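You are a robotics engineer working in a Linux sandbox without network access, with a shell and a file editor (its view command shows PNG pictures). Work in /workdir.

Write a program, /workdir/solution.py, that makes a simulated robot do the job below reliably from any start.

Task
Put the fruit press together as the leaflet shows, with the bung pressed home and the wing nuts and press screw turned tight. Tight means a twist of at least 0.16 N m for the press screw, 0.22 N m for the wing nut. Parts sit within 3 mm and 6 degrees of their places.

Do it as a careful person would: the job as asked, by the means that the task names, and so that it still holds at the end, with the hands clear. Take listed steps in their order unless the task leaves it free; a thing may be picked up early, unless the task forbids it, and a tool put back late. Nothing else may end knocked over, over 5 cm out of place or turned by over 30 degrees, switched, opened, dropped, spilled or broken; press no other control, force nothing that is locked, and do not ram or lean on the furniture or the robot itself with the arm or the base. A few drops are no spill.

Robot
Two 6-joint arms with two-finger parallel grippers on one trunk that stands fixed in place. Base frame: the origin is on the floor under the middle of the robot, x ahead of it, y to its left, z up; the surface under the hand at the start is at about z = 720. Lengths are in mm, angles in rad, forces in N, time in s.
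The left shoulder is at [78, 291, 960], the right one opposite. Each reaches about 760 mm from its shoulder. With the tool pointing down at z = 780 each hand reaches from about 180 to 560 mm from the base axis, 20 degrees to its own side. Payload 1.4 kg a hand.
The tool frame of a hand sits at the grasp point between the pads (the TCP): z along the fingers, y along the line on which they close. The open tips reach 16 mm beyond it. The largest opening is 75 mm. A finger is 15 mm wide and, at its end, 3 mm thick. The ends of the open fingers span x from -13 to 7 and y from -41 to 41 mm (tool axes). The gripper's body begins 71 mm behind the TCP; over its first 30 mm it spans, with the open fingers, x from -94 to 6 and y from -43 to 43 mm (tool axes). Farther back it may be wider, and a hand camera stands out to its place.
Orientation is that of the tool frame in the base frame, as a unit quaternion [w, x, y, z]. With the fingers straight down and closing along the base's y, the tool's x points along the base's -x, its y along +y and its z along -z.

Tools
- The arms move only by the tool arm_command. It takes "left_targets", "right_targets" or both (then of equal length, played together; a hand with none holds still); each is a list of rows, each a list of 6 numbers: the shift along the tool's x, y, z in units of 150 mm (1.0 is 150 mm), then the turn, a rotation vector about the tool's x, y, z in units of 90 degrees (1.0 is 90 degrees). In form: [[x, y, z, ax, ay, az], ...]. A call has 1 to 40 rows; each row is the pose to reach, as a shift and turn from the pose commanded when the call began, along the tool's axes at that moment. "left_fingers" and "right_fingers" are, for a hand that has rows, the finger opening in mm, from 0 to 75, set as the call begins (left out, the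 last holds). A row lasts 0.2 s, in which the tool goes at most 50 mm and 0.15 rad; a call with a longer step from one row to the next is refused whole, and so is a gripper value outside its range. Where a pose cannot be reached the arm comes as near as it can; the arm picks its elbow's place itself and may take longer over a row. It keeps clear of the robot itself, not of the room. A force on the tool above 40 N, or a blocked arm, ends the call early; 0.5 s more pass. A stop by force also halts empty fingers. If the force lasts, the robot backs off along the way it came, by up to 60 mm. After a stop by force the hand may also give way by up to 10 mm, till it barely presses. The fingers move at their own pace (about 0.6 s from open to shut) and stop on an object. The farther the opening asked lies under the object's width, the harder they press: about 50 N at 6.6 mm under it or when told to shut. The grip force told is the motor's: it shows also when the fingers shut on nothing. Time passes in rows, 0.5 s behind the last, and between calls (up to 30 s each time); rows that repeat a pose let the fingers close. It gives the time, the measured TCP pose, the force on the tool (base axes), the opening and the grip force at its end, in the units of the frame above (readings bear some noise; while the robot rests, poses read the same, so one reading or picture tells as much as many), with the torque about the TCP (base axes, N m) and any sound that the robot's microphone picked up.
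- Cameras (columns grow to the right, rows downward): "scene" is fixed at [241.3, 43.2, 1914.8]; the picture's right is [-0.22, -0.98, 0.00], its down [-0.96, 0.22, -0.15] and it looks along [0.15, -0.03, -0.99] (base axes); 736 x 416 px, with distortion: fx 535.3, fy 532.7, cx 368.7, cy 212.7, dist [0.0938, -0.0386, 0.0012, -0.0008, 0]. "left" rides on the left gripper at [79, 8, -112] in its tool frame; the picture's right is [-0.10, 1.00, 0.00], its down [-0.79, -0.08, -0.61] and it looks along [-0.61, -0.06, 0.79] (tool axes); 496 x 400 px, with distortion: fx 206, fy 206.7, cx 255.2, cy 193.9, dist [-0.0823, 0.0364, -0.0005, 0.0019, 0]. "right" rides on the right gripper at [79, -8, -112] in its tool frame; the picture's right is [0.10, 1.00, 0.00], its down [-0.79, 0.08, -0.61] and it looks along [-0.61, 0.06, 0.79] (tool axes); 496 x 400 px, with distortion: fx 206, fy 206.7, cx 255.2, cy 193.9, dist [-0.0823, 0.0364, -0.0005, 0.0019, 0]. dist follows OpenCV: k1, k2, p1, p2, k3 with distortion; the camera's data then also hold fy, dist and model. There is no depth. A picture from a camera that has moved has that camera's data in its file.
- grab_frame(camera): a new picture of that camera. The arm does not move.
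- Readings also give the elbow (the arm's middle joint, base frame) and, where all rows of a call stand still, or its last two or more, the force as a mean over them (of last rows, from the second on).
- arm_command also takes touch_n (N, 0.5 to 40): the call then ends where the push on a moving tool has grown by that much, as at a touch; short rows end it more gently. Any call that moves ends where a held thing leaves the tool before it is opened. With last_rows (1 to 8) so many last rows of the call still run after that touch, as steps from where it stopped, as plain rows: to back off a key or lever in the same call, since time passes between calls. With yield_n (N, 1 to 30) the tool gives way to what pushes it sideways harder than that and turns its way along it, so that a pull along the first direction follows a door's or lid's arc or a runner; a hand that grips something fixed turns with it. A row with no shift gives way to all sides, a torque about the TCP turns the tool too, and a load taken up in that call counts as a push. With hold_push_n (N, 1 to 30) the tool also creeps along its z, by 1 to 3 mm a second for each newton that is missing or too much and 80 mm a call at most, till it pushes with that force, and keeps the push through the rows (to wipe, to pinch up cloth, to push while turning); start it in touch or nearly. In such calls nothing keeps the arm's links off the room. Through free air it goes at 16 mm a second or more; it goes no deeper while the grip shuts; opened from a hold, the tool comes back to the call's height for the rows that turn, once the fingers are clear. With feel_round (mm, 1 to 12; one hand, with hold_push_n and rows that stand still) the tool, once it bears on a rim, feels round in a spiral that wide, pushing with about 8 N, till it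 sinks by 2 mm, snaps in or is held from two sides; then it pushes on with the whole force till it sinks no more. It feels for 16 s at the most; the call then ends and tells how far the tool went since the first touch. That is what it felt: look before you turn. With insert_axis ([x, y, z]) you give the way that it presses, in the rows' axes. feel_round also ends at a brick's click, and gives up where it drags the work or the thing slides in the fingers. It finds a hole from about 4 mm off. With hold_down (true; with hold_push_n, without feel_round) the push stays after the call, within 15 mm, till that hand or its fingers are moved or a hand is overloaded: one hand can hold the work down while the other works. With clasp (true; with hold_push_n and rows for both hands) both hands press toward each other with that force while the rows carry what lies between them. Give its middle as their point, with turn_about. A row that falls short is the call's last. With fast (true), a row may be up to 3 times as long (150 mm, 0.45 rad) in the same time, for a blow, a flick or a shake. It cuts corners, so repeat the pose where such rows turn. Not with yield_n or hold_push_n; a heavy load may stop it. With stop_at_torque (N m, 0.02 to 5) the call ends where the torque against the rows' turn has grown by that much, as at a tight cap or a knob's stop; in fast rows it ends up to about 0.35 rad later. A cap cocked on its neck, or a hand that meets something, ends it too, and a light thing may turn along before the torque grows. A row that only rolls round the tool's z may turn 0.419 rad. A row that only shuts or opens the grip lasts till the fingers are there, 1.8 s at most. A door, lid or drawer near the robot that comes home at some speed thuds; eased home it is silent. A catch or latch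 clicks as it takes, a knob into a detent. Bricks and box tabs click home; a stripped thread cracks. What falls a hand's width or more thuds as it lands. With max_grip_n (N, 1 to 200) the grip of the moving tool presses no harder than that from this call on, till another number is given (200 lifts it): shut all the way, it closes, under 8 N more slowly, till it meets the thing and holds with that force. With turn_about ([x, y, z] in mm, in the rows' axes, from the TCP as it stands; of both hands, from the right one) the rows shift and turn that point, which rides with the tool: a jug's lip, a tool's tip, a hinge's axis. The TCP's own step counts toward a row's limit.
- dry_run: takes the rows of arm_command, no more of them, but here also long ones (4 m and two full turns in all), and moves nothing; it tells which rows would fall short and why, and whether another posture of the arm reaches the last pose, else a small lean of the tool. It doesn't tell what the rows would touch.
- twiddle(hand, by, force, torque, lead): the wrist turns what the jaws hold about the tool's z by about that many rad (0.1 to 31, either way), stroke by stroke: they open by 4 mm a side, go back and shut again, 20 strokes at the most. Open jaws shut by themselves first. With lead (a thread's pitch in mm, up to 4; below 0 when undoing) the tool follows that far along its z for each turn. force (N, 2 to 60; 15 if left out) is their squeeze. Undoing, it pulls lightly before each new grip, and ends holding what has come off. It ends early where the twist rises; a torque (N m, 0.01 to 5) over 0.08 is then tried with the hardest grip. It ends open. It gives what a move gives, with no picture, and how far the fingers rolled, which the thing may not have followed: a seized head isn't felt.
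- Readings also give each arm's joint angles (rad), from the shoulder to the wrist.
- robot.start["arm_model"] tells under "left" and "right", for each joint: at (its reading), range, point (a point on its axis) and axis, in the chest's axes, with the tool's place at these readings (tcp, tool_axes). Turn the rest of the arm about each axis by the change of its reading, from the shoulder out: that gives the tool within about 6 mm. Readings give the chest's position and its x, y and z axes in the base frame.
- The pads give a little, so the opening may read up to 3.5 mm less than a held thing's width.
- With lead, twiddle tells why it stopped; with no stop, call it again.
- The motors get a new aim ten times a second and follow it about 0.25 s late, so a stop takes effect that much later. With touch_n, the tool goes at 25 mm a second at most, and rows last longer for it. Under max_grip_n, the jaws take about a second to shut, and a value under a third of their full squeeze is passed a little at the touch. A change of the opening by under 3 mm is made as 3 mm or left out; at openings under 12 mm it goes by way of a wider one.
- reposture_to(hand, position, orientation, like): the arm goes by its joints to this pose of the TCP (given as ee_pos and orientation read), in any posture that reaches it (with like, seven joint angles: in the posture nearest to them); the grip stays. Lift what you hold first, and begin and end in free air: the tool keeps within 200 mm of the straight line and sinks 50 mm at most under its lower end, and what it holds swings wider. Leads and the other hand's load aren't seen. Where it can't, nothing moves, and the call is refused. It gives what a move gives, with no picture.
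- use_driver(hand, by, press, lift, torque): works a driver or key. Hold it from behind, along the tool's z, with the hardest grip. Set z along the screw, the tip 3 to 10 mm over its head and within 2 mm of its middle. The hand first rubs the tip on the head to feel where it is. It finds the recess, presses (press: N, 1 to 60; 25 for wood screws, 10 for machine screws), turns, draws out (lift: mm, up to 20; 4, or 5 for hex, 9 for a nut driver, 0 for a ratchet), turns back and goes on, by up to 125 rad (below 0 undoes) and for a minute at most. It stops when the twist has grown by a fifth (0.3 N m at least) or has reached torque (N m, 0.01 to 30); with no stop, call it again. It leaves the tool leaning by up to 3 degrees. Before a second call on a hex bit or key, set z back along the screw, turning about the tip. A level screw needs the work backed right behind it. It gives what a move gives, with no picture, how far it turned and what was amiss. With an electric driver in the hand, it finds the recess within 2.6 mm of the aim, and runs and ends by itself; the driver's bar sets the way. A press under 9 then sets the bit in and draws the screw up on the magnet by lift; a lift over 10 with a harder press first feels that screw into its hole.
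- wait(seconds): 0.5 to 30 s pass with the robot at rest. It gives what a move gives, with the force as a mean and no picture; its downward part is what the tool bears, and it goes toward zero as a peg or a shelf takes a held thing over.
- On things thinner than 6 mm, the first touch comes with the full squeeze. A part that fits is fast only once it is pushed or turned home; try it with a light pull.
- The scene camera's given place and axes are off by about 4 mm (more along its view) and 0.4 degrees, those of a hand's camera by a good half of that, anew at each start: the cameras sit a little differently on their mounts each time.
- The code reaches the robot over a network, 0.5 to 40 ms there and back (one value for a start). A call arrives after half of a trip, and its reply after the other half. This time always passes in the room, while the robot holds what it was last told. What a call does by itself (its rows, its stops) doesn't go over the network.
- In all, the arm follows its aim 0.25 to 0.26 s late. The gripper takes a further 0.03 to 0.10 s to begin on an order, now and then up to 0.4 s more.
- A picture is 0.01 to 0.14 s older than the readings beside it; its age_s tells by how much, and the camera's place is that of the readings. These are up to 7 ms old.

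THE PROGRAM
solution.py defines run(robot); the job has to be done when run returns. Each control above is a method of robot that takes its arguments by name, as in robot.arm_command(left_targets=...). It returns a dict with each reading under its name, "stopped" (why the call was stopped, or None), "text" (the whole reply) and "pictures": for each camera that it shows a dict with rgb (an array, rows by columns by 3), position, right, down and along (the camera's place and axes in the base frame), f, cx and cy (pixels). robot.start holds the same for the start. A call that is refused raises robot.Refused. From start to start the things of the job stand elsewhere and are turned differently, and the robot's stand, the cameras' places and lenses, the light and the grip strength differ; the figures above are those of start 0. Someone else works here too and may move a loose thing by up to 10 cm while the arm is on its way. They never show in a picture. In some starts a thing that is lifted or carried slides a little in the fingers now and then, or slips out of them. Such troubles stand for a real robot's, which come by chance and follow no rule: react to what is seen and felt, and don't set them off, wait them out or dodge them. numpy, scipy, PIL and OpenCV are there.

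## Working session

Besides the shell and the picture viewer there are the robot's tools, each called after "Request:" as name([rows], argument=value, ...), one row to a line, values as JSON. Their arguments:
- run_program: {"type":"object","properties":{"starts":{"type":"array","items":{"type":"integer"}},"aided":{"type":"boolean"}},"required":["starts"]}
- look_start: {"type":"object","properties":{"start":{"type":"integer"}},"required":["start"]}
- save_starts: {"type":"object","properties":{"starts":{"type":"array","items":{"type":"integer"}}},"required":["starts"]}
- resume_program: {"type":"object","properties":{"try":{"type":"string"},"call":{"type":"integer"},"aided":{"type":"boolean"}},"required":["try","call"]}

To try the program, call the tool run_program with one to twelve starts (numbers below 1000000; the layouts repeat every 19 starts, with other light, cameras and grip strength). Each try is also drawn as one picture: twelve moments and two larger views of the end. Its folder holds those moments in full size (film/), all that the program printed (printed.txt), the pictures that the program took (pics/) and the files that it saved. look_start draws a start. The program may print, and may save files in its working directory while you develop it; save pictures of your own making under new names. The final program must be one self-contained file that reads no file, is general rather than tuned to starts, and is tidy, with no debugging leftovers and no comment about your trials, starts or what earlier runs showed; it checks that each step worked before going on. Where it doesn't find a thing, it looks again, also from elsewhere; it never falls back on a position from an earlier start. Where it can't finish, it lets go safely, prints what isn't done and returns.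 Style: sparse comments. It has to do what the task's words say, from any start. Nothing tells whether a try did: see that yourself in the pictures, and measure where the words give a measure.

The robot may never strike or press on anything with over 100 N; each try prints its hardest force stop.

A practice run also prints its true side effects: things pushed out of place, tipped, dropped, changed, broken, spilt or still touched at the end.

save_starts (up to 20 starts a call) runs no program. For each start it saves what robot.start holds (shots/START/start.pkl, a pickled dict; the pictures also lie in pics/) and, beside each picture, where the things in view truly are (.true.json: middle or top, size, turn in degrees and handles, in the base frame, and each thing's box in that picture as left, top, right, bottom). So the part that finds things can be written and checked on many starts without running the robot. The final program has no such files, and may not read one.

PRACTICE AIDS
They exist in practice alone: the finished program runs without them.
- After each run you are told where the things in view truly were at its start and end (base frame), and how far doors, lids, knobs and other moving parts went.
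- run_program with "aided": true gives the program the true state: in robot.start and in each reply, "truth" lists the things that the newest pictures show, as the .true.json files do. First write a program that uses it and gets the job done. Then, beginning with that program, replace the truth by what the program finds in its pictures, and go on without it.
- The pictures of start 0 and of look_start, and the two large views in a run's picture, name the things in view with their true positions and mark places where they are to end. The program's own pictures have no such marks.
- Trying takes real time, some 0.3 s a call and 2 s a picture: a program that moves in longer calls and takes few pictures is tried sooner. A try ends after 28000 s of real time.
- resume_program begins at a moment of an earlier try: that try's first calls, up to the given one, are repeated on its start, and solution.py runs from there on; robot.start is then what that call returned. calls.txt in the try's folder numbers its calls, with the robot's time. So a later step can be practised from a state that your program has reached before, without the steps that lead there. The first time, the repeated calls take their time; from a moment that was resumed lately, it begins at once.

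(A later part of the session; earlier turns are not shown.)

```bash
cd /workdir && cat src/j_steps.py
```

```text
# ---------------------------------------------------------------- the leaflet's steps

STAGES = ["bung", "strainer disc", "basket cage", "staves", "press ram", "cross beam", "wing nuts", "press screw"]


def upright_hand(arm, tools):
    return np.maximum(np.degrees(np.arccos(np.clip(-tools[:, 2, 2], -1, 1))) - 45, 0) / 15


class Job(Turner):
    def fit_bung(self):
        self.need(self.bung)
        goals = [Stop(pose(rz(yaw), (DRAIN, 0, FLOOR - 7.2)), self.base, 7.2) for yaw in (0, 120, 240)]
        arm, stop, goal = self.bring(self.bung, goals, self.planner.lay_downs(self.bung))
        snapped = self.press(arm, self.enter(arm, stop, goal))
        self.release(arm, stop, snapped)
        if not snapped:
            raise Failed("the bung doesn't snap home")

    def fit_strainer(self):
        self.place(self.strainer, [Stop(pose(rz(yaw), (0, 0, FLOOR)), self.base, 18) for yaw in (0, 120, 240)])

    def fit_cage(self):
        """Takes the cage down a little off centre, to clear the bung, and then onto the pins."""
        goals = [Stop(pose(rz(yaw), (0, 0, FLOOR)), self.base, 25) for yaw in (90, -90)]
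        if any(goal.holds(self.cage) for goal in goals):
            return
        arm, stop, goal = self.bring(self.cage, goals)
        aside = pose(p=3.5 * self.base.pose[:3, 0]) @ goal
        arm.settle(shift(z=stop.entry + HOVER) @ aside, 0.7, arm.foot)
        arm.line(shift(z=20) @ aside, 5, free=False)
        arm.settle(shift(z=20) @ goal, 0.7, arm.foot, 2, free=False)
        dbg("  past bung", arm.miss(goal, arm.foot))
        self.lower(arm, goal, 17)
        self.release(arm, stop)

    def slot_order(self):
        """The slots that take a stave by its narrow sides come first, while there is room beside them."""
        way = unit((self.cage.middle - self.right.chain.shoulder)[:2])
        along = [(self.cage.pose @ slot)[:2, 0] @ way for slot in SLOTS]
        return [SLOTS[k] for k in np.argsort([-abs(a) - 0.01 * a for a in along])]

    def pick_end(self, stave, plan):
        """Takes that end of a fallen stave for its top which gives the better plan."""
        ends, costs = [stave.pose, stave.pose @ pose(ry(180), 98 * UP)], []
        for stave.local in ends:
            costs.append((plan() or [NO_WAY])[0])
        stave.local = ends[np.argmin(costs)]

    def fit_stave(self, slot):
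        seat = self.cage.pose @ slot
        goals = [Stop(shift(z=drop) @ slot @ pose(rz(yaw)), self.cage, 72 - drop, seat @ pose(rz(yaw)), cost, 6)
                 for drop, cost in ((0, 0), (8, 0.3), (18, 1.5)) for yaw in (0, 180)]
        staves = [stave for stave in self.staves if stave.found]
        loose = [stave for stave in staves if stave.holder is not self.cage or np.linalg.norm((stave.pose - seat)[:2, 3]) < 10]
        if not loose:
            self.need(next(stave for stave in self.staves if not stave.found))
        pockets = [Stop(pocket, self.rack, 25) for pocket in POCKETS
                   if all(np.linalg.norm((self.rack.pose @ pocket - stave.pose)[:3, 3]) > 15 for stave in loose)]
        for stave in sorted(loose, key=lambda stave: (stave.holder is None, stave.holder is not self.cage)):
            if stave.holder is not self.rack:
                middles = pockets + (self.planner.set_downs(stave) if slant(stave.resting) > 45 else [])
                if stave.holder is None:
                    self.pick_end(stave, lambda: self.planner.plan(stave, goals, middles, upright_hand))
                return self.place(stave, goals, middles, upright_hand)
        dbg("SLOT", heading(seat[:3, 0]))
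        dbg_quiet(True)
        for middles in ([], pockets):
            plans = [self.planner.plan(stave, goals, middles, upright_hand) for stave in loose]
            costs = [plan[0] if plan else NO_WAY for plan in plans]
            if min(costs) < 4.6:
                break
        dbg_quiet(False)
        far = [np.linalg.norm(stave.middle - self.right.chain.shoulder) for stave in loose]
        self.place(loose[np.argmin(costs - 0.004 * np.array(far))], goals, pockets, upright_hand)

    def off_centre(self, ram):
        """Looks into the basket, from above or else from two sides; tells how far the ram is from the middle."""
        room, middle, cage = self.room, self.base.pose @ shift(z=FLOOR + 20), self.cage.local
        top, views = carry(middle, 88 * UP), []
        for _ in range(2):
            arm = self.vantage(top, (130, 160, 190), arms=[view.mount.other for view in views])
            if arm is None:
                break
            views.append(self.look(arm, self.base))
            room.choose(views, ram, pose(p=grid(span(6, 1), span(6, 1), span(1, 1))) @ middle, 1.0)
            room.adjust(views, {ram: spread(2, 2, 0.7), self.cage: spread(1, 1, 0.1, az=1)}, [self.base], (2, 1.5, 1.5))
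            dbg("  ram at", (ram.pose - middle)[:3, 3], *room.agreement(views, ram), "cage", (self.cage.local - cage)[:3, 3], arm, tilt_of(arm.pose))
            dbg_view(room, views[-1])
            self.cage.local = cage
            if unit(views[0].eye - top)[2] > 0.9 and room.agreement(views, ram)[0] > 0.65:
                break
        if not views:
            raise Failed("the basket can't be looked into")
        return (ram.pose - middle)[:3, 3] * [1, 1, 0]

    def fit_ram(self):
        """Lowers the ram into the basket. It has play there, and is shifted till it stands in the middle."""
        ram, goals = self.ram, [Stop(pose(rz(yaw), (0, 0, FLOOR + 20)), self.base, 78) for yaw in (0, 120, 240)]
        self.need(ram)
        if ram.holder is not self.base or ram.pose[2, 3] > goals[0].where[2, 3] + 4:
            self.place(ram, goals, (), upright_hand)
        for within in (1.4, 1.4, 1.7, 2.0, 2.3):
            error, seen = self.off_centre(ram), ram.pose
            if np.linalg.norm(error) < within:
                return
            plan = self.planner.plan(ram, goals, (), upright_hand)
            if plan is None:
                raise Failed("no way to take the press ram")
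            _, arm, grasp, width, stop = plan
            self.grip(arm, ram, grasp, width)
            ram.local[::2, 3] = (inv(arm.pose) @ seen)[::2, 3]
            goal = pose(p=(stop.where - ram.pose)[:3, 3] * [1, 1, 0]) @ arm.pose
            dbg("  shift", arm.miss(goal))
            arm.line(shift(z=4) @ arm.pose, 4, free=False)
            arm.settle(shift(z=4) @ goal, 0.6, arm.foot)
            arm.line(goal, 4, free=False)
            arm.settle(goal, 0.7, arm.foot, 2, free=False)
            dbg("  shifted", arm.miss(goal, arm.foot))
            self.release(arm, stop, sure=True)
        raise Failed("the press ram is off centre")

    def stand_nut(self, nut):
        """Stands a nut on its foot in the open. Let go at a slant, it tips onto its foot."""
        for _ in range(6):
            self.need(nut)
            if slant(nut.resting) < 10:
                return
            goals = [Stop(place @ pose(rx(side * lean), 8.4 * np.sin(np.radians(lean)) * UP), None, 0, place, cost, spare, back=lean)
                     for place in self.planner.free_places(nut, np.eye(4)) for side in (-1, 1)
                     for lean, cost, spare in ((0, 0, 12), (20, 0.25, 12), (30, 0.55, 12), (36, 1.5, 4.5))]
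            self.place(nut, goals, self.planner.lay_downs(nut))
            nut.lose()
            self.find()
        raise Failed("the wing nut doesn't stand")

    def fit_beam(self):
        self.place(self.beam, [Stop(pose(rz(yaw), (0, 0, SHOULDER)), self.base, STUD_TOP - SHOULDER, peek=(-45, 0, 0))
                               for yaw in (90, -90)])

    def fit_nut(self, side):
        """Winds a nut onto the stud on this side; the two nuts are alike."""
        def order(nut):
            if not nut.found:
                return 2, 0
            if nut.holder is self.base:
                return (-2 if side * nut.local[1, 3] > 0 else 3), 0
            return -(nut.holder in self.arms), np.linalg.norm(nut.middle - goals[0].where[:3, 3])

        goals = [Stop(pose(rz(yaw), (0, side * POST, STUD_TOP - 11)), self.base, 11) for yaw in range(0, 360, 15)]
        nut = min(self.nuts, key=order)
        self.need(nut)
        if nut.holder is not self.base:
            self.stand_nut(nut)
            arm, stop, goal = self.bring(nut, goals, self.planner.set_downs(nut), upright_hand)
            self.enter(arm, stop, goal)
            self.release(arm, stop)
        self.wind(nut, TABLE + BEAM_TOP)

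    def fit_screw(self):
        if self.screw.holder is not self.base:
            goals = [Stop(pose(rz(yaw), (0, 0, SHOULDER - 10.5)), self.base, 36.5) for yaw in range(0, 360, 15)]
            arm, stop, goal = self.bring(self.screw, goals, (), upright_hand)
            self.enter(arm, stop, goal)
            self.release(arm, stop)
        self.crank(self.screw, TABLE + FLOOR + 108)

    def steps(self):
        """What is to be done, in the leaflet's order: the stage, a step and its details."""
        yield "bung", self.fit_bung
        yield "strainer disc", self.fit_strainer
        yield "basket cage", self.fit_cage
        for slot in self.slot_order():
            yield "staves", self.fit_stave, slot
        yield "press ram", self.fit_ram
        for nut in self.nuts:
            yield "cross beam", self.stand_nut, nut
        yield "cross beam", self.fit_beam
        for side in (1, -1):
            yield "wing nuts", self.fit_nut, side
        yield "press screw", self.fit_screw

    def clear_off(self):
        """Puts back whatever is still held, and takes the hands away."""
        for _ in range(3):
            try:
                self.withdraw()
                for arm in self.arms:
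                    if arm.cargo:
                        self.put_aside(arm)
                    self.park(arm)
                return
            except Failed as why:
                print(f"While clearing off, {why}.")


def run(robot):
    job, stage = Job(robot), STAGES[0]
    try:
        job.survey()
        dbg_save(job, "survey")
        for stage, *step in job.steps():
            job.attempt(*step)
            dbg_save(job, stage)
        print("The press is put together.")
    except Exception as why:
        dbg("CRASH", __import__("traceback").format_exc())
        print(f"Stopped, as {why}. Not done: {', '.join(STAGES[STAGES.index(stage):])}.")
    job.clear_off()
```

Request:
run_program(starts=[36,37])

```text
start 36: the program ran to its end; ended at 169 s after 65 calls; force stops 0; side effects: none; picture: runs/062_start36/film.png
truly, at the start (base frame, mm): strainer disc middle [385.0, 473.0, 730.0], turned -127.0 degrees; basket cage middle [527.0, 245.0, 756.0], turned 131.0 degrees; stave middle [496.0, -132.0, 773.0], turned 0.0 degrees; stave middle [496.0, -174.0, 773.0], turned 0.0 degrees; stave middle [496.0, -216.0, 773.0], turned 0.0 degrees; stave middle [496.0, -258.0, 773.0], turned 0.0 degrees; stave middle [540.0, -132.0, 773.0], turned 0.0 degrees; stave middle [540.0, -174.0, 773.0], turned 0.0 degrees; stave middle [540.0, -216.0, 773.0], turned 0.0 degrees; stave middle [540.0, -258.0, 773.0], turned 0.0 degrees; stave middle [584.0, -132.0, 773.0], turned 0.0 degrees; stave middle [584.0, -174.0, 773.0], turned 0.0 degrees; stave middle [584.0, -216.0, 773.0], turned 0.0 degrees; stave middle [584.0, -258.0, 773.0], turned 0.0 degrees; press ram middle [347.0, 201.0, 764.0], turned -1.0 degrees; cross beam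 middle [367.0, 12.0, 733.0], turned -85.0 degrees
truly, at the end (base frame, mm): strainer disc middle [385.0, 473.0, 730.0], turned -127.0 degrees; basket cage middle [527.0, 245.0, 756.0], turned 131.0 degrees; stave middle [497.0, -132.0, 773.0], turned 0.0 degrees; stave middle [496.0, -174.0, 773.0], turned 0.0 degrees; stave middle [496.0, -216.0, 773.0], turned 0.0 degrees; stave middle [496.0, -258.0, 773.0], turned 0.0 degrees; stave middle [540.0, -132.0, 773.0], turned 0.0 degrees; stave middle [540.0, -174.0, 773.0], turned 0.0 degrees; stave middle [540.0, -216.0, 773.0], turned 0.0 degrees; stave middle [540.0, -258.0, 773.0], turned 0.0 degrees; stave middle [584.0, -132.0, 773.0], turned 0.0 degrees; stave middle [584.0, -174.0, 773.0], turned 0.0 degrees; stave middle [584.0, -216.0, 773.0], turned 0.0 degrees; stave middle [584.0, -258.0, 773.0], turned 0.0 degrees; press ram middle [347.0, 201.0, 764.0], turned -1.0 degrees; cross beam middle [367.0, 12.0, 733.0], turned -85.0 degrees
Stopped, as no way to take the bung. Not done: bung, strainer disc, basket cage, staves, press ram, cross beam, wing nuts, press screw.

start 37: the program ran to its end; ended at 1986 s after 1206 calls; force stops 0; side effects: none; picture: runs/062_start37/film.png
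truly, at the start (base frame, mm): strainer disc middle [319.0, 338.0, 730.0], turned -144.0 degrees; basket cage middle [515.0, 285.0, 756.0], turned -147.0 degrees; stave middle [496.0, -232.0, 773.0], turned 0.0 degrees; stave middle [496.0, -274.0, 773.0], turned 0.0 degrees; stave middle [496.0, -316.0, 773.0], turned 0.0 degrees; stave middle [496.0, -358.0, 773.0], turned 0.0 degrees; stave middle [540.0, -232.0, 773.0], turned 0.0 degrees; stave middle [540.0, -274.0, 773.0], turned 0.0 degrees; stave middle [540.0, -316.0, 773.0], turned 0.0 degrees; stave middle [540.0, -358.0, 773.0], turned 0.0 degrees; stave middle [584.0, -232.0, 773.0], turned 0.0 degrees; stave middle [584.0, -274.0, 773.0], turned 0.0 degrees; stave middle [584.0, -316.0, 773.0], turned 0.0 degrees; stave middle [584.0, -358.0, 773.0], turned 0.0 degrees; press ram middle [341.0, 142.0, 764.0], turned -6.0 degrees; cross beam middle [367.0, -157.0, 733.0], turned 87.0 degrees
truly, at the end (base frame, mm): strainer disc middle [495.0, -40.0, 756.0], turned -148.0 degrees; basket cage middle [495.0, -40.0, 782.0], turned 90.0 degrees; stave middle [509.0, 14.0, 795.0], turned -105.0 degrees; stave middle [480.0, -94.0, 795.0], turned -105.0 degrees; stave middle [549.0, -54.0, 795.0], turned -15.0 degrees; stave middle [441.0, -54.0, 795.0], turned -165.0 degrees; stave middle [480.0, 14.0, 795.0], turned -76.0 degrees; stave middle [534.0, -80.0, 795.0], turned -45.0 degrees; stave middle [455.0, -1.0, 795.0], turned 135.0 degrees; stave middle [509.0, -94.0, 795.0], turned 104.0 degrees; stave middle [534.0, 0.0, 795.0], turned 45.0 degrees; stave middle [455.0, -80.0, 795.0], turned 45.0 degrees; stave middle [441.0, -26.0, 795.0], turned -15.0 degrees; stave middle [549.0, -25.0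, 795.0], turned 15.0 degrees; press ram middle [495.0, -40.0, 810.0], turned -13.0 degrees; cross beam middle [495.0, -40.0, 887.0], turned 89.0 degrees
The press is put together.
```

View /workdir/runs/062_start36/film.png

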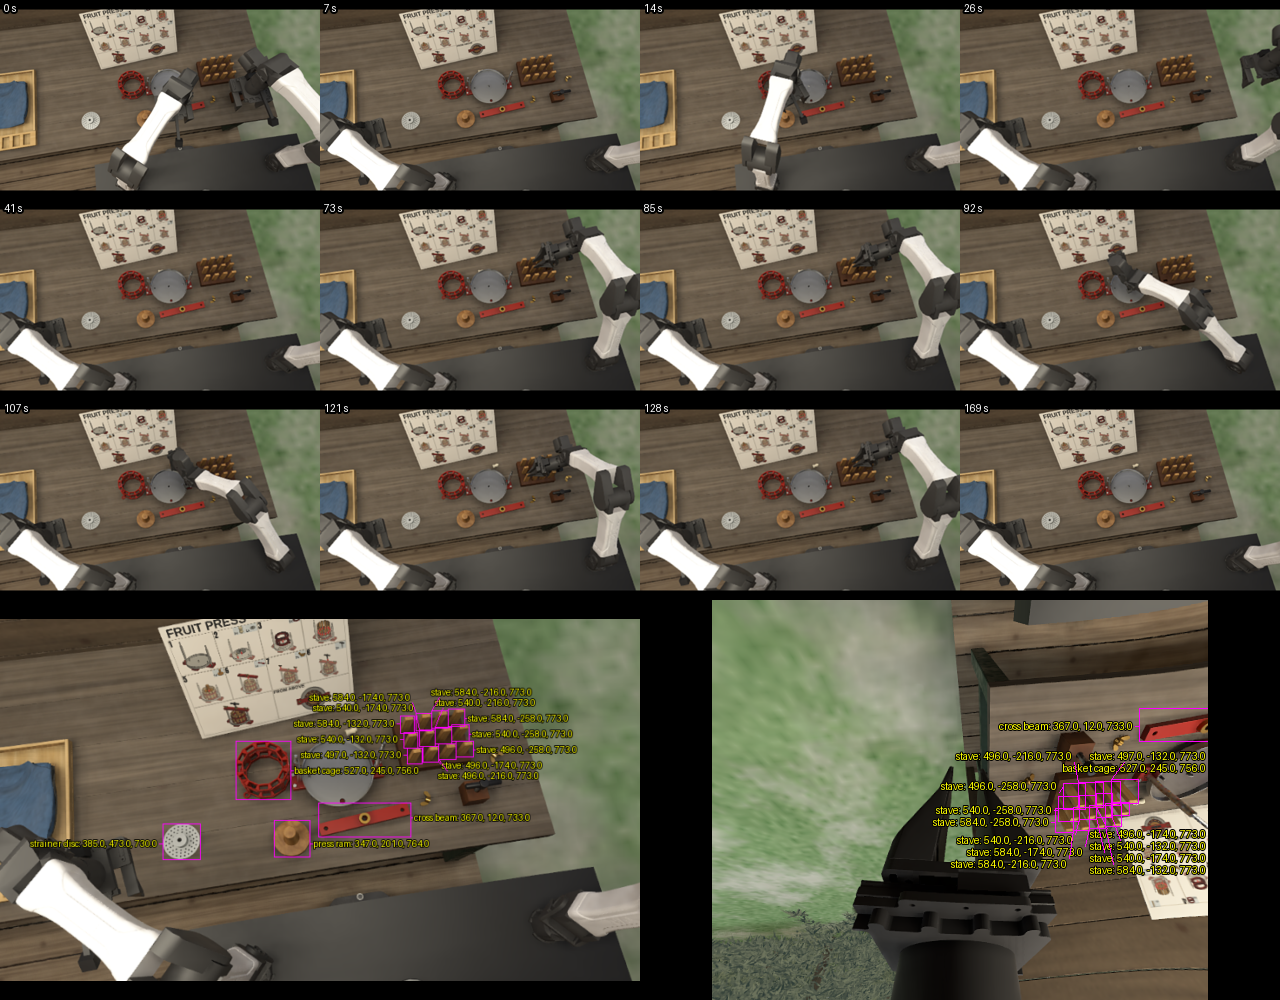

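```bash
cd /workdir && ls runs/062_start36 runs/062_start36/pics | head -60; cat runs/062_start36/calls.txt | cut -c1-150 | head -80; cat src/g_job.py
```

```text
runs/062_start36:
calls.txt
film
film.png
pics
printed.txt
solution.py

runs/062_start36/pics:
000_left.json
000_left.png
000_right.json
000_right.png
000_scene.json
000_scene.png
004_scene.json
004_scene.png
006_left.json
006_left.png
008_left.json
008_left.png
011_left.json
011_left.png
013_left.json
013_left.png
016_left.json
016_left.png
020_right.json
020_right.png
022_right.json
022_right.png
024_right.json
024_right.png
027_right.json
027_right.png
029_right.json
029_right.png
034_right.json
034_right.png
036_right.json
036_right.png
046_right.json
046_right.png
049_right.json
049_right.png
063_right.json
063_right.png
065_right.json
065_right.png
073_right.json
073_right.png
076_right.json
076_right.png
078_right.json
078_right.png
079_left.json
079_left.png
1 3.7 s arm_command
2 6.7 s arm_command
3 6.7 s grab_frame
4 8.8 s arm_command
5 8.9 s grab_frame
6 11.0 s arm_command
7 11.1 s grab_frame
8 13.8 s arm_command
9 13.8 s grab_frame
10 16.4 s arm_command
11 16.4 s grab_frame
12 19.4 s arm_command
13 19.4 s grab_frame
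14 24.0 s arm_command
15 26.1 s arm_command
16 26.2 s grab_frame
17 28.3 s arm_command
18 28.4 s grab_frame
19 31.1 s arm_command
20 31.1 s grab_frame
21 33.7 s arm_command
22 33.7 s grab_frame
23 36.7 s arm_command
24 36.7 s grab_frame
25 41.3 s arm_command
26 73.0 s arm_command
27 73.0 s grab_frame
28 75.3 s arm_command
29 75.3 s grab_frame
30 76.6 s arm_command
31 78.5 s arm_command
32 79.7 s arm_command
33 80.8 s arm_command
34 81.8 s arm_command
35 84.8 s arm_command
36 89.0 s arm_command
37 89.1 s grab_frame
38 91.8 s arm_command
39 91.8 s grab_frame
40 93.1 s arm_command
41 94.2 s arm_command
42 95.4 s arm_command
43 96.5 s arm_command
44 98.5 s arm_command
45 100.2 s arm_command
46 101.7 s arm_command
47 106.8 s arm_command
48 110.2 s arm_command
49 114.2 s arm_command
50 114.2 s grab_frame
51 117.2 s arm_command
52 117.2 s grab_frame
53 118.6 s arm_command
54 120.5 s arm_command
55 122.1 s arm_command
56 123.0 s arm_command
57 124.0 s arm_command
58 125.9 s arm_command
59 125.9 s grab_frame
60 128.3 s arm_command
61 128.5 s grab_frame
62 133.7 s arm_command
63 133.8 s grab_frame
64 134.0 s grab_frame
65 168.6 s arm_command


# ---------------------------------------------------------------- looking and moving

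# Tool place, heading and tilt of the left hand's first looks; the right hand's are their mirror image.
SURVEY = (((340, 400, 1000), 0, 0), ((470, 330, 1010), -25, 22), ((340, 150, 1000), 20, 0),
          ((420, 60, 1010), -15, 28), ((330, 60, 990), -75, 5))
PARK = ((230, 520, 1010), 10, 5)


class Hands:
    def __init__(self, robot):
        self.robot = robot
        self.left, self.right = self.arms = [Arm(robot, side) for side in ("left", "right")]
        self.left.other, self.right.other = self.right, self.left
        self.scene = Mount(robot.start["pictures"]["scene"])
        self.room = room = Room(self.arms)
        self.planner, self.trying, self.waiting = Planner(room), None, []
        self.base, self.rack, self.cage, self.beam, self.ram, self.strainer, self.block, self.bung, self.leaflet = (
            room.add(make()) for make in
            (make_base, make_rack, make_cage, make_beam, make_ram, make_strainer, make_block, make_bung, make_leaflet))
        stave, nut = make_stave(), make_nut()
        self.staves = [room.add(stave, pocket, self.rack) for pocket in POCKETS]
        self.nuts = [room.add(nut), room.add(nut)]
        self.screw = room.add(make_screw(), pose(rz(90), (0, 0, 4)), self.block)

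    def view(self, picture, arm=None):
        mount = arm or self.scene
        q = arm and arm.chain.ik(camera_pose(picture) @ inv(arm.lens)) - TRAIL * arm.slack
        balls = np.vstack([other.balls(other.q, other.gap) for other in self.arms])
        eye = arm.pose @ arm.lens @ nudge(arm.errors[11:]) if arm else mount.camera(q, mount.errors)
        balls = np.c_[carry(inv(eye), balls[:, :3]), balls[:, 3] + (1.5 if arm else 8)]
        return View(picture, mount, q, balls[np.linalg.norm(balls[:, :3], axis=1) > balls[:, 3] + 25])

    def snap(self, arm=None):
        name = arm.side if arm else "scene"
        return self.view(self.robot.grab_frame(camera=name)["pictures"][name], arm)

    def look(self, arm, at=None):
        """A picture by the hand's camera. Laid over the press and the thing, it corrects the hand's place."""
        room, view = self.room, self.snap(arm)
        if at is None:
            return view
        given, place, before, results = view.pose, at.local, at.pose, []
        seated = at.rides(self.base)
        loose = spread(0.7, 0.7, 0.2, az=0.6) if seated else spread(2, 2, 0.2, az=150 / at.part.size)
        movers = {} if at is self.base else {at: loose}
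        press = room.family(self.base)
        shown = list(dict.fromkeys(press + room.family(at)))
        for coarse in (False, True):
            view.pose, at.local = given, place
            if coarse and seated:
                room.swivel(view, shown, 1.5)
            elif coarse:
                room.choose([view], at, pose(p=grid(span(5, 1), span(5, 1), span(2, 1))) @ before, 1.0)
                level = shift(z=before[2, 3] - at.pose[2, 3])
                view.pose = level @ view.pose
                at.put(level @ at.pose, at.holder)
            room.adjust([view], movers, press, reaches=(3.5, 2.5, 1.5))
            results.append((np.prod(room.agreement([view], *shown)), view.pose, at.local))
        _, view.pose, at.local = max(results, key=lambda result: result[0])
        if seated:
            view.pose, at.local = before @ inv(at.pose) @ view.pose, place
        arm.correction = view.pose @ inv(given) @ arm.correction
        dbg("  camera", (arm.pose - inv(arm.correction) @ arm.pose)[:3, 3], np.degrees(angle_axis(arm.correction[:3, :3])), results[0][0], results[1][0], movers and at)
        return view

    def posture(self, arm, place, yaw, tilt):
        return arm.chain.ik(pose(pointing(arm.sign * yaw, tilt), np.multiply(place, [1, arm.sign, 1])))

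    def park(self, arm):
        q = self.posture(arm, *PARK)
        if np.abs(arm.q - q).max() > 0.1:
            arm.sweep(self.planner.route(arm, q, arm.gap))

    def travel(self, arm, q, fingers=None):
        if arm.margin(q) < -0.05:
            raise Failed("the place is out of reach")
        self.park(arm.other)
        arm.correction = np.eye(4)
        arm.sweep(self.planner.route(arm, q, max(arm.gap, fingers or 0)), fingers=fingers, rest=2)

    def tour(self, arm, lean):
        """Pictures of the whole table by the hand's camera."""
        shots = []
        for place, yaw, tilt in SURVEY:
            arm.sweep([self.posture(arm, place, yaw + lean, tilt + abs(lean) / 2)], fingers=75, rest=2)
            shots.append(self.snap(arm))
        arm.tone = np.median([view.table_tone() for view in shots], 0) - 0.1
        arm.sweep([self.posture(arm, (380, 300, 1030), 0, 15), self.posture(arm, *PARK)])
        return shots

    def survey(self):
        """Finds all things, and with them the errors of the arms and cameras."""
        room = self.room
        views = [self.view(self.robot.start["pictures"]["scene"])]
        for arm in self.arms:
            arm.sweep([self.posture(arm, *PARK)])
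        views.append(self.snap())
        self.scene.tone = views[-1].table_tone()
        large = [self.base, self.rack, self.cage, self.beam, self.ram, self.strainer, self.block]
        for lean in (0, 20, -20):
            shots = {arm: self.tour(arm, lean) for arm in self.arms}
            for least in (0.42, 0.42, 0.36, 0.3):
                for thing in large:
                    if not thing.found:
                        room.search(views, thing, least=least)
                for arm in self.arms:
                    views += self.align(arm, shots[arm], views, [thing for thing in large if thing.found])
                if all(thing.found for thing in large) and (least < 0.4 or not any(shots.values())):
                    break
            if self.base.found and all(arm.aligned for arm in self.arms):
                break
        else:
            raise Failed("the press was not found")
        x, y, yaw = grid(span(7, 1.2), span(7, 1.2), span(3, 1)).T
        room.choose(views, self.base, self.base.pose @ pose(rz(yaw), np.c_[x, y, 0 * x]), 1.0)
        room.area = WORK_AREA[:2] + around(self.base.middle, 510)[2:]
        self.find_leaflet(views)
        for thing in large:
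            if thing is not self.base and not (thing.found and room.search(views, thing, around(thing.middle, 75))):
                room.search(views, thing)
        room.adjust(views, {thing: spread(5, 5, 0.3, az=2) for thing in large if thing.found}, reaches=(4, 3, 3, 2, 2, 1.5), learn=True)
        sides = [self.base.pose @ pose(rz(yaw)) for yaw in (0, 180)]
        self.base.put(min(sides, key=lambda M: room.shade(views, carry(M, [DRAIN, 0, FLOOR - 2]))))
        for thing in (*self.nuts, self.bung):
            room.search(views, thing, least=0.33)
        dbg("SURVEY", self)
        with contextlib.suppress(Failed):
            self.find(views)

    def find_leaflet(self, views):
        middle = self.base.pose[:2, 3] + [190, 150]
        self.leaflet.put(on_table(*middle))
        for half, step, blur in (((130, 260, 18), (14, 14, 4.5), 3.0), ((14, 14, 4), (3, 3, 1), 1.0)):
            x, y, yaw = grid(*map(span, half, step)).T
            poses = self.leaflet.pose @ pose(rz(yaw), np.c_[x, y, 0 * x])
            self.room.choose(self.room.best_views(views, carry(self.leaflet.pose, [50, 0, 110]), 20, 2) + views[1:2],
                             self.leaflet, poses, blur)
        self.room.adjust(views, {self.leaflet: spread(5, 5, az=2)})
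        dbg("leaflet", self.leaflet, self.room.agreement(views, self.leaflet))

    def align(self, arm, shots, views, things):
        """Takes from shots those that can be laid over the things, and returns them."""
        room, good, merits = self.room, [], {}
        marks = [member for thing in things for member in room.family(thing)]
        for view in sorted(shots, key=lambda view: -len(room.outline(view, marks)[0])):
            guide = good or [other for other in views if other.mount is arm]
            errors, doubt = arm.errors, arm.doubt
            if guide:
                room.adjust(guide, {}, marks, reaches=(1.5,), learn=True)
            view.pose = arm.camera(view.q, arm.errors)
            arm.errors, arm.doubt = errors, doubt
            room.swivel(view, marks, 3.5 if guide else 8.0)
            room.adjust([view], {}, marks, reaches=(5, 4, 3, 2))
            fits, counts = np.transpose([room.agreement([view], thing) for thing in things])
            merits[view] = fits @ counts / (counts.sum() + 30)
            dbg("  align", arm.side, merits[view], fits, counts)
            good = [other for other in merits if merits[other] > max(0.42, 0.8 * max(merits.values()))]
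        shots[:] = [view for view in shots if view not in good]
        arm.aligned |= bool(good)
        if arm.aligned:
            room.adjust(views + good, {thing: spread(5, 5, 0.3, az=2) for thing in things}, marks)
        return good

    def vantage(self, point, distances, apart_from=None, arms=None):
        """Takes a hand to where its camera sees the point well, and returns that arm."""
        options, probes = [], point + np.r_[at_height(ngon(12, 5), 3), [6 * UP]]
        things = [thing for thing in self.room.known() if np.linalg.norm(thing.middle - point) > 5]
        yaw, tilt, distance = grid(np.arange(-160, 161, 20), np.arange(-45, 46, 10), distances).T
        for arm in arms or self.arms:
            tools = pose(pointing(yaw, tilt), point) @ pose(p=-arm.lens[:3, 3] - np.outer(distance, [-0.25, 0, 0.97]))
            stack = arm.solve(tools, exact=False)
            cost = distance / 60 + np.abs(tilt + 10) / 30 + 0.2 * np.abs(stack - arm.q).sum(1)
            usable = arm.margin(stack) > 0.22
            options += [(price, arm, q, eye) for price, q, eye in zip(cost[usable], stack[usable], carry(tools[usable], [arm.lens[:3, 3]])[:, 0])]
        options = [(price + 1.5 * self.room.hidden(eye, probes, things).sum(), arm, q) for price, arm, q, eye in options
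                   if apart_from is None or np.linalg.norm(eye - apart_from) > 80]
        for price, arm, q in sorted(options, key=lambda option: option[0]):
            if price < 11 and self.planner.clearance(arm, q, arm.gap) > 20:
                self.travel(arm, q)
                return arm
        return None

    def lost(self):
        """The things without a place that have not been looked for since."""
        return [thing for thing in self.room.things if thing.local is None and not thing.sought]

    def need(self, thing):
        if not thing.found:
            raise Failed(f"the {thing.part.name} was not found")

    def find(self, earlier=()):
        """Looks for the things without a place, from one side after another."""
        refuted = []
        for view in self.lookouts(earlier) if self.lost() else ():
            for thing in self.lost():
                if self.discover(view, thing, refuted):
                    place = thing.middle
                    dbg("FIND?", thing)
                    if not self.confirm(view, thing):
                        refuted.append(place)
                        thing.local = thing.holder = None
                dbg("FIND", thing)
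            dbg_view(self.room, view)
            if not self.lost():
                return
        for thing in self.lost():
            thing.sought = True

    def discover(self, view, thing, refuted):
        """Looks for a thing in a picture: in its last place, close by, anywhere on the table, and on other things."""
        room = self.room
        if thing.last_seen is None:
            return room.search([view], thing, WORK_AREA, TABLE, 0.45, refuted)
        thing.local, thing.holder = thing.last_place
        if thing.found and any(np.linalg.norm(thing.middle - place) < 5 for place in refuted):
            thing.local = thing.holder = None
        if thing.found and thing.holder:
            if thing.part.pitch:
                room.choose([view], thing, thing.pose @ pose(rz(np.arange(0, 180, 5))), 1.0)
            room.adjust([view], {thing: spread(2, 2, 1, az=2)})
            if thing.part.broad and room.agreement([view], thing)[1] > 70:
                room.grope([view], thing)
            if room.evidence(view, thing, 0) > 0.55:
                return True
            thing.local = thing.holder = None
        if any(room.search([view], thing, area, TABLE, least, refuted)
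               for area, least in ((around(thing.last_seen, 140), 0.36), (WORK_AREA, 0.45))):
            return True
        if not thing.part.slim:
            return room.search([view], thing, around(thing.last_seen, 140), TABLE + 18, 0.5, refuted, askew=True)
        ledges = [(self.base, FLOOR, 85), (self.rack, 29, 85), (self.beam, 15.5, 115)]
        for ledge, height, half in ledges[:3 if thing.part.small else 1]:
            if ledge.found and ledge is not thing:
                level = ledge.pose[2, 3] + height
                if room.search([view], thing, around(ledge.middle, half), level, 0.45, refuted):
                    if room.room_at(np.r_[thing.middle[:2], level - 3], [ledge]) < 0:
                        return True
                    thing.local = None
        return False

    def confirm(self, view, thing):
        """Takes a second, closer look at a thing that was found."""
        arm = self.vantage(thing.middle, np.array([140, 190, 250]) + thing.part.size, view.eye)
        if arm is None:
            return thing.middle[0] > WORK_AREA[0]
        view = self.look(arm, thing.holder)
        dbg_view(self.room, view)
        if thing.holder:
            return self.room.evidence(view, thing) > 0.4
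        return self.room.reconsider(view, thing, 0.33)

    def lookouts(self, earlier):
        """Pictures from where the hands are, from above, and then of what is still unseen of the table."""
        room, (x0, x1, y0, y1) = self.room, self.room.area
        cells = at_height(grid(np.arange(x0 + 40, x1, 15), np.arange(y0 + 30, y1, 15)), TABLE + 10)
        cells[np.linalg.norm((cells - self.base.middle)[:, :2], axis=1) < 90, 2] += FLOOR
        cells = cells[room.clearance(np.c_[cells, 0 * cells[:, 0]][:, None], room.known(), floor=False) > 6]
        wanted = np.ones(len(cells))
        for thing in self.lost():
            if thing.last_seen is not None:
                wanted += 30 * np.exp(-(np.linalg.norm((cells - thing.last_seen)[:, :2], axis=1) / 130) ** 4)
        near = np.linalg.norm(cells[:, None] - cells, axis=2) < 60

        def seen(view):
            wanted[(np.linalg.norm(cells - view.eye, axis=1) < 480) & ~room.covered(view, cells)] *= 0.25
            return view

        for view in earlier:
            seen(view)
        for arm in [] if earlier else sorted(self.arms, key=lambda arm: arm.pose[2, 3]) + [None]:
            yield self.look(arm)
        for _ in range(16):
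            centre = np.argmax(wanted * (near @ wanted))
            wanted[centre] = 0
            arm = self.vantage(cells[centre], (200, 260, 330))
            if arm:
                yield seen(self.look(arm))
            else:
                wanted[near[centre]] *= 0.5
```

```bash
cd /workdir && python3 - <<'E'
from PIL import Image
import glob
fs=['036_right','046_right','049_right','063_right','065_right','073_right','076_right','078_right']
W,H=496,400
im=Image.new('RGB',(W*4,H*2))
for k,f in enumerate(fs):
    im.paste(Image.open(f'runs/062_start36/pics/{f}.png'),((k%4)*W,(k//4)*H))
im.save('tmp/a.png')
E
ls runs/062_start36/pics | tail -8; cat src/h_carry.py
```

```text
073_right.json
073_right.png
076_right.json
076_right.png
078_right.json
078_right.png
079_left.json
079_left.png


# ---------------------------------------------------------------- taking and putting

HOVER, SHUT = 8.0, 1.5
TIP = np.array([2.5, 0, 11.0])


class Carrier(Hands):
    def spot(self, arm, thing):
        """Looks at a thing that is to be taken, and at its neighbours."""
        room, root = self.room, thing.holder or thing
        view = self.look(arm, root)
        whole = not thing.part.small or view.inside(view.project(thing.corners), 12).all()
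        if thing.holder:
            room.adjust([view], {thing: spread(0.7, 0.7, 0.5, 1.5, 1.5, 2)}, reaches=(2, 1.5))
        elif whole and thing.part.small and len(thing.part.rests) > 1:
            room.reconsider(view, thing, 0.25)
        elif whole and thing.part.alike:
            room.refine([view], thing)
        fit, count = room.agreement([view], thing)
        dbg("  spot", thing, fit, count, room.tint([view], thing))
        dbg_view(room, view)
        place = thing.middle
        for other in room.known():
            if other.holder is None and other not in (self.base, self.leaflet):
                if np.linalg.norm(other.middle - place) < 130 + other.part.size and room.absent(view, other):
                    dbg("  absent", other)
                    other.lose()
        if thing.found and count > 20 and fit < 0.25:
            thing.lose()
        if self.lost():
            raise Failed(f"the {self.lost()[0].part.name} is not where it was")

    def clear_above(self, thing, tool, gap):
        """By how much the tool must rise to have its fingers just above the thing."""
        return float(np.clip(thing.corners[:, 2].max() + 10 - carry(tool, fingertips(gap))[:, 2].min(), 10, 45))

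    def grip(self, arm, thing, grasp, width, pinch=False):
        """Goes down on the thing and shuts the fingers; a pinch is gentle, and of any width."""
        rise, opening = Stop(thing.pose).rise, width + (PINCH_SPARE if pinch else SPARE)
        self.trying = arm, thing.pose @ grasp
        self.travel(arm, arm.solve(shift(z=rise) @ thing.pose @ grasp), opening)
        close = self.clear_above(thing, thing.pose @ grasp, opening)
        for height in (close, 0):
            planned = thing.pose @ grasp
            self.spot(arm, thing)
            goal = thing.pose @ grasp
            cramped = self.planner.crowd_cost(arm, goal[None], np.array([opening]), Stop(thing.pose), [thing], -1.0)
            if cramped[0] >= NO_WAY or np.abs(displacement(planned, goal) * np.repeat([1, 40], 3)).max() > 10:
                self.trying = None
                raise Failed(f"the {thing.part.name} lies otherwise")
            if not height:
                arm.settle(shift(z=close) @ goal, 1.2, TIP)
            arm.line(shift(z=height) @ goal, 20 if height else 8, free=bool(height))
        arm.settle(goal, 1.0, TIP, 2, free=False)
        dbg("  at grasp", arm.miss(goal))
        low = carry(goal, fingertips(opening))[:, 2].min() - thing.corners[:, 2].min()
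        if thing.part.slim and low < 5:
            arm.follow(arm.solve(pose(p=np.outer([0.5, 1], -(low + 2) * UP)) @ goal), (TIP, -1.0 * UP), False)
            dbg("  on table", arm.miss(goal), low)
            arm.fingers(0, max_grip_n=12 if pinch else 200)
        error = offset(inv(arm.pose) @ goal) * [1, 0, 1, 0, 1, 0]
        arm.relax(0, max_grip_n=12 if pinch else 200)
        dbg("  gap", arm.gap, width, arm.miss(goal))
        if arm.gap < SHUT or not pinch and not -5 < arm.gap - width < 2.5:
            arm.fingers(opening)
            raise Failed(f"the {thing.part.name} was missed")
        thing.hand_to(arm, nudge(error) @ inv(grasp))
        arm.cargo, arm.held_gap, arm.held_at, arm.held_as, arm.mishaps = thing, arm.gap, arm.pose, thing.local, 0

    def take(self, arm, thing, grasp, width, pinch=False):
        aside, rise = self.planner.way_out(thing), Stop(thing.pose).rise
        self.grip(arm, thing, grasp, width, pinch)
        if aside.any():
            dbg("  aside", aside)
            arm.line(pose(p=aside) @ arm.pose, 8, free=False)
        arm.line(shift(z=rise) @ arm.pose, 15, free=False)

    def make_way(self, thing, plan):
        """Sets aside a loose part without which the plan can be made. Tells whether there was one."""
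        places = {other: other.local for other in self.room.known()
                  if other.holder is None and other.part.holds and other is not thing and other not in self.waiting}
        for other in places:
            other.local = None
        best = plan()
        for other in sorted(places, key=lambda other: -other.part.size) if best else []:
            other.local = places[other]
            still = plan()
            best, other.local = still or best, other.local if still else None
        blockers = [other for other in places if other.local is None] if best else []
        for other in places:
            other.local = places[other]
        if blockers:
            dbg("MAKE WAY", blockers[0])
            self.waiting.append(thing)
            self.place(blockers[0], self.planner.set_downs(blockers[0], [thing.middle, best[-1].where[:3, 3], self.base.middle]))
            self.waiting.pop()
        return bool(blockers)

    def rake(self, thing):
        """Pushes a thing along the table with a stave. It has to be looked for afterwards."""
        staves = sorted((stave for stave in self.staves if stave.holder is self.rack),
                        key=lambda stave: np.linalg.norm(stave.middle - self.base.middle))
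        for stave, (start, way) in ((stave, rake) for stave in staves[:4] for rake in self.planner.rakes(thing, stave)[:8]):
            stop, pocket = Stop(inv(self.base.pose) @ start, self.base, 36), Stop(stave.local, self.rack, 25)
            taste = functools.partial(self.planner.way_cost, stop, way)
            if self.planner.plan(stave, [stop], (), taste):
                break
        else:
            raise Failed(f"no way to take the {thing.part.name}")
        dbg("RAKE", start, way)
        arm, stop, goal = self.bring(stave, [stop], (), taste)
        self.lower(arm, goal, stop.entry)
        arm.line(pose(p=way) @ goal, 5, free=False)
        dbg("  raked", arm.miss(pose(p=way) @ goal, arm.foot))
        arm.line(pose(p=stop.rise * UP - 8 * unit(way)) @ arm.pose, 12, free=False)
        thing.put(pose(p=way) @ thing.pose)
        thing.lose()
        self.place(stave, [pocket])

    def shove(self, thing):
        """Takes a thing that can't be taken properly by any hold to a better place."""
        slim, planner = thing.part.slim, self.planner
        stops = planner.set_downs(thing) if slim else planner.roomier(thing)
        plan = planner.plan(thing, stops, rough=True)
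        if plan:
            _, arm, grasp, width, stop = plan
            (self.take if slim else self.grip)(arm, thing, grasp, width, pinch=slim)
            self.put_down(arm, stop, slim)
        elif not self.make_way(thing, lambda: planner.plan(thing, stops, rough=True)):
            self.rake(thing)
        self.find()

    def put_down(self, arm, stop, lifted=True):
        """Sets down what the hand holds, however it sits in the fingers. It has to be looked for afterwards."""
        thing, goal = arm.cargo, stop.where @ inv(arm.cargo.local)
        if lifted:
            self.travel(arm, arm.solve(shift(z=stop.rise) @ goal))
        arm.line(goal, 10, free=False)
        self.release(arm, stop)
        thing.lose()

    def put_aside(self, arm):
        """Sets down what the hand holds, in the open if it can, else where it was taken."""
        thing = arm.cargo
        taken = arm.held_at @ thing.local
        plan = self.planner.plan(thing, [Stop(place) for place in self.planner.free_places(thing, taken)])
        self.put_down(arm, plan[-1] if plan else Stop(taken))

    def inspect(self, arm, view, knocked):
        """Fits the held thing to the view. It may have slid down in the fingers, or also have swung or turned there."""
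        room, thing, best = self.room, arm.cargo, (-1, None)
        down, before = unit(-arm.pose[2, :3] * [1, 0, 1]), thing.local
        drops = pose(p=np.outer(np.arange(14), down))
        guesses = [(drops @ thing.local, 2.5, 0.8), (drops @ arm.held_as, 2.5, 0.8)]
        if knocked or thing.part.rocks:
            drop, swing = grid(np.arange(-3, 14), span(30, 1.5)).T
            guesses.append((pose(ry(swing), np.outer(drop, down)) @ arm.held_as, 0, 3.8))
        if thing.part.skews:
            drop, skew, x, y = grid(np.arange(0, 8, 1.5), span(5, 0.5), span(3, 1), span(1.5, 0.75)).T
            moves = pose(turn(np.outer(np.radians(skew), down)), np.outer(drop, down) + np.c_[x, y, 0 * x])
            guesses.append((moves @ arm.held_as, 0, 0.8))
        for places, head_start, ay in guesses:
            thing.local = places[0] if head_start else before
            room.choose([view], thing, arm.pose @ places, 1.0, head_start)
            room.adjust([view], {thing: spread_about(arm.pose, thing.pose, x=1.2, y=1, z=1.2, ax=1, ay=ay, az=1)})
            fit, count = room.agreement([view], thing)
            dbg("    guess", offset(thing.local @ inv(arm.held_as)) * np.repeat([1, 57.3], 3), fit, count)
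            if fit > 1.15 * best[0] + 3 / (count + 1):
                best = fit, thing.local
        thing.local = best[1]
        dbg("  in hand", offset(thing.local @ inv(before)) * np.repeat([1, 57.3], 3), best[0], fit, count)
        dbg_view(room, view)

    def sight(self, arm, stop, knocked=False):
        """Looks at the held thing and its place together; gives the tool's pose that puts it there."""
        self.inspect(arm, self.look(arm, stop.on), knocked or arm.mishaps > 0)
        goal = stop.where @ inv(arm.cargo.local)
        if arm.margin(arm.solve(shift(z=stop.entry + HOVER) @ goal)) < 0:
            raise Failed(f"the {arm.cargo.part.name} can't be put there as it is held")
        return goal

    def approach(self, arm, stop):
        """Brings the held thing to just above the place where it enters."""
        top, above = shift(z=stop.rise) @ stop.where @ inv(arm.cargo.local), shift(z=stop.entry + HOVER)
        self.trying = arm, stop.where @ inv(arm.cargo.local)
        self.travel(arm, arm.solve(top if stop.peek is None else pose(p=stop.peek) @ top))
        goal = self.sight(arm, stop)
        if stop.peek is not None:
            arm.line(shift(z=stop.rise) @ goal, 12)
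        arm.line(above @ goal, 12)
        for _ in range(3 if stop.on else 0):
            goal = self.sight(arm, stop)
            if arm.miss(above @ goal, arm.foot)[2] > HOVER - 2:
                arm.line(shift(z=HOVER + 4) @ arm.pose, 8, free=False)
            dbg("  off", arm.miss(above @ goal, arm.foot))
            near = np.linalg.norm(arm.miss(goal, arm.foot)[:2]) < 4
            arm.settle(above @ goal, 0.7, arm.foot)
            if near:
                break
        dbg("  settled", arm.miss(above @ goal, arm.foot))
        return goal

    def wiggle(self, arm, goal, radius, push=2.0, stretch=1.0):
        """Takes the foot of the held thing round a circle, bearing down lightly. It may be stretched in the line of sight."""
        circle = at_height(ngon(radius, 8) * [1, stretch], 0) @ rz(heading(goal[:3, 1])).T
        arm.follow(arm.solve(pose(p=np.r_[circle, 0.6 * circle, [[0, 0, 0]]]) @ goal), (arm.foot, -push * UP), False)

    def lower(self, arm, goal, entry):
        """Lowers the held thing into its place, feeling round where it catches, or at least till it can be let go."""
        radii, drift = [1.2, 2, 2, 3, 3, 4, 2.5, 1.5], np.zeros(3)
        left = -arm.miss(goal, arm.foot)[2]
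        if not entry:
            arm.line(goal, 5, free=False)
            return arm.follow(arm.solve(pose(p=np.outer([-2, -4, -6], UP)) @ goal), (arm.foot, -0.5 * UP), False, 2)
        while left > 2.5:
            if np.linalg.norm(arm.miss(goal, arm.foot)[:2]) > 9:
                raise Failed(f"the {arm.cargo.part.name} went astray")
            height = max(left - (HOVER + 10 if left > entry else 20), -2)
            arm.line(pose(p=drift + height * UP) @ goal, 5 if left > entry else 8, free=False)
            left = -arm.miss(goal, arm.foot)[2]
            dbg("  lower", height, arm.miss(goal, arm.foot), arm.force)
            caught = left
            while left > max(height, 0) + 3.2 and left > caught - 4:
                if not radii and left < entry - 8 and np.linalg.norm(arm.miss(goal, arm.foot)[:2]) < 5.5:
                    return
                if not radii:
                    raise Failed(f"the {arm.cargo.part.name} doesn't go in")
                radius, on_rim = radii.pop(0), left > entry - 4
                if on_rim:
                    drift[:2] = np.clip(drift + 0.6 * arm.miss(goal, arm.foot), -6, 6)[:2]
                self.wiggle(arm, pose(p=drift + max(left - 4, -2) * UP) @ goal, radius, stretch=1.8 if on_rim and radius > 2 else 1)
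                left = -arm.miss(goal, arm.foot)[2]
                dbg("  wiggle", arm.miss(goal, arm.foot), arm.force)
            if height < 0 and left < 3.2:
                return
            drift[:] = 0

    def back_out(self, arm, thing):
        """Draws the open fingers out from under the thing, if they are there."""
        hand, back = arm.balls(arm.q, arm.gap)[:-13], -unit(arm.pose[:3, 2] * [1, 1, 0])
        lifts = np.outer(np.arange(0, 40, 3), [0, 0, 1, 0])[:, None]
        for distance in range(0, 60, 3):
            room = self.room.clearance(hand + lifts + np.r_[distance * back, 0], [thing], floor=False).min()
            if room > (7 if distance else -2.5):
                break
        if distance:
            dbg("  back out", distance)
            arm.line(pose(p=distance * back) @ arm.pose, 6, free=False)

    def release(self, arm, stop, sure=False):
        """Lets go and, unless sure of it, looks whether the thing sits in its seat."""
        thing = arm.cargo
        arm.relax()
        arm.cargo, aside = None, (thing.pose - stop.where)[:3, 3] * [1, 1, 0] * (stop.on is None)
        thing.put(pose(p=aside) @ (stop.where if stop.lands is None else stop.lands), stop.on)
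        arm.fingers(arm.gap + stop.spare + 1.5)
        self.back_out(arm, thing)
        top = shift(z=stop.rise) @ arm.pose
        arm.line(shift(z=self.clear_above(thing, arm.pose, arm.gap) + 8) @ arm.pose, 8, free=False)
        if stop.on and not sure:
            self.check(self.look(arm, stop.on), thing, stop.entry)
        arm.line(top, 20, free=False)

    def empty_hands(self, keep=None):
        """Puts back what the hands hold, but for the thing to keep."""
        for arm in self.arms:
            if arm.cargo not in (None, keep):
                self.put_aside(arm)
                self.find()

    def bring(self, thing, goals, middles=(), taste=None):
        """Carries the thing to just above one of the goals, if need be putting it down to take it anew."""
        self.empty_hands(thing)
        for _ in range(7):
            self.need(thing)
            plan = self.planner.plan(thing, goals, middles, taste)
            if plan is None:
                if thing.holder in self.arms:
                    self.empty_hands()
                elif not self.make_way(thing, lambda: self.planner.plan(thing, goals, middles, taste)):
                    self.shove(thing)
                continue
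            _, arm, grasp, width, stop = plan
            if arm.cargo is None:
                self.take(arm, thing, grasp, width)
            goal = self.approach(arm, stop)
            if stop in goals:
                return arm, stop, goal
            self.lower(arm, goal, stop.entry)
            self.release(arm, stop)
        raise Failed(f"the {thing.part.name} can't be taken the right way")

    def place(self, thing, goals, middles=(), taste=None):
        if any(goal.holds(thing) for goal in goals):
            return
        arm, stop, goal = self.bring(thing, goals, middles, taste)
        self.lower(arm, goal, stop.entry)
        self.release(arm, stop)

    def check(self, view, thing, entry):
        """Makes sure that a thing sits in its place, and not above or beside it."""
        room, seat, results = self.room, thing.pose, []
        for shifts in ([[0, 0, 0]], np.outer(np.arange(5, entry + 12, 1.5), UP)):
            room.choose([view], thing, pose(p=shifts) @ seat, 1.0)
            room.adjust([view], {thing: spread(0.7, 0.7, 1.5, 1.5, 1.5, 1)})
            fit, count = room.agreement([view], *room.family(thing.holder))
            results.append((*room.agreement([view], thing), fit * (count + 3), room.evidence(view, thing), thing.pose))
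            dbg("PLACED", thing, offset(inv(seat) @ thing.pose) * np.repeat([1, 57.3], 3), *room.agreement([view], thing))
            thing.put(seat, thing.holder)
        dbg_view(room, view)
        (fit, count, hits, *seated), (high_fit, _, high_hits, *raised) = results
        dbg("  hits", hits, high_hits)
        evidence, where = raised if high_fit > 1.15 * fit + 3 / (count + 1) and high_hits > hits + 1 else seated
        if evidence < (0.6 if thing.part.broad and count > 70 else 0.4):
            thing.lose()
            raise Failed(f"the {thing.part.name} is not in its place")
        if where[2, 3] > seat[2, 3] + 4:
            thing.put(where, thing.holder)
            raise Failed(f"the {thing.part.name} is not seated")

    def withdraw(self):
        """After a mishap: takes the hands straight up, and puts down what is badly held."""
        for arm in self.arms:
            low = carry(arm.pose, fingertips(arm.gap))[:, 2].min()
            if arm.cargo and arm.gap < SHUT:
                arm.cargo.lose()
                arm.cargo = None
            if not arm.cargo and arm.gap > SHUT and arm.squeeze > 5:
                arm.relax(arm.gap + 12)
            if arm.cargo:
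                low = min(low, arm.cargo.corners[:, 2].min())
            if low < ABOVE_ALL - 10:
                arm.line(shift(z=ABOVE_ALL - low) @ arm.pose, 15, free=False)
            arm.mishaps += 1
            if arm.cargo and (abs(arm.gap - arm.held_gap) > 4 or arm.mishaps > 3):
                self.put_aside(arm)

    def attempt(self, step, *details):
        """Does a step; after a mishap, again and by preference in another way."""
        self.planner.shunned = []
        for tries_left in range(19, -1, -1):
            try:
                self.trying, self.waiting = None, []
                self.withdraw()
                self.find()
                return step(*details)
            except Exception as why:
                dbg("FAILED", why, "" if isinstance(why, Failed) else "CRASH " + __import__("traceback").format_exc())
                self.planner.shunned += [self.trying] if self.trying else []
                for thing in self.room.things:
                    thing.sought = False
                if not tries_left:
                    raise
```

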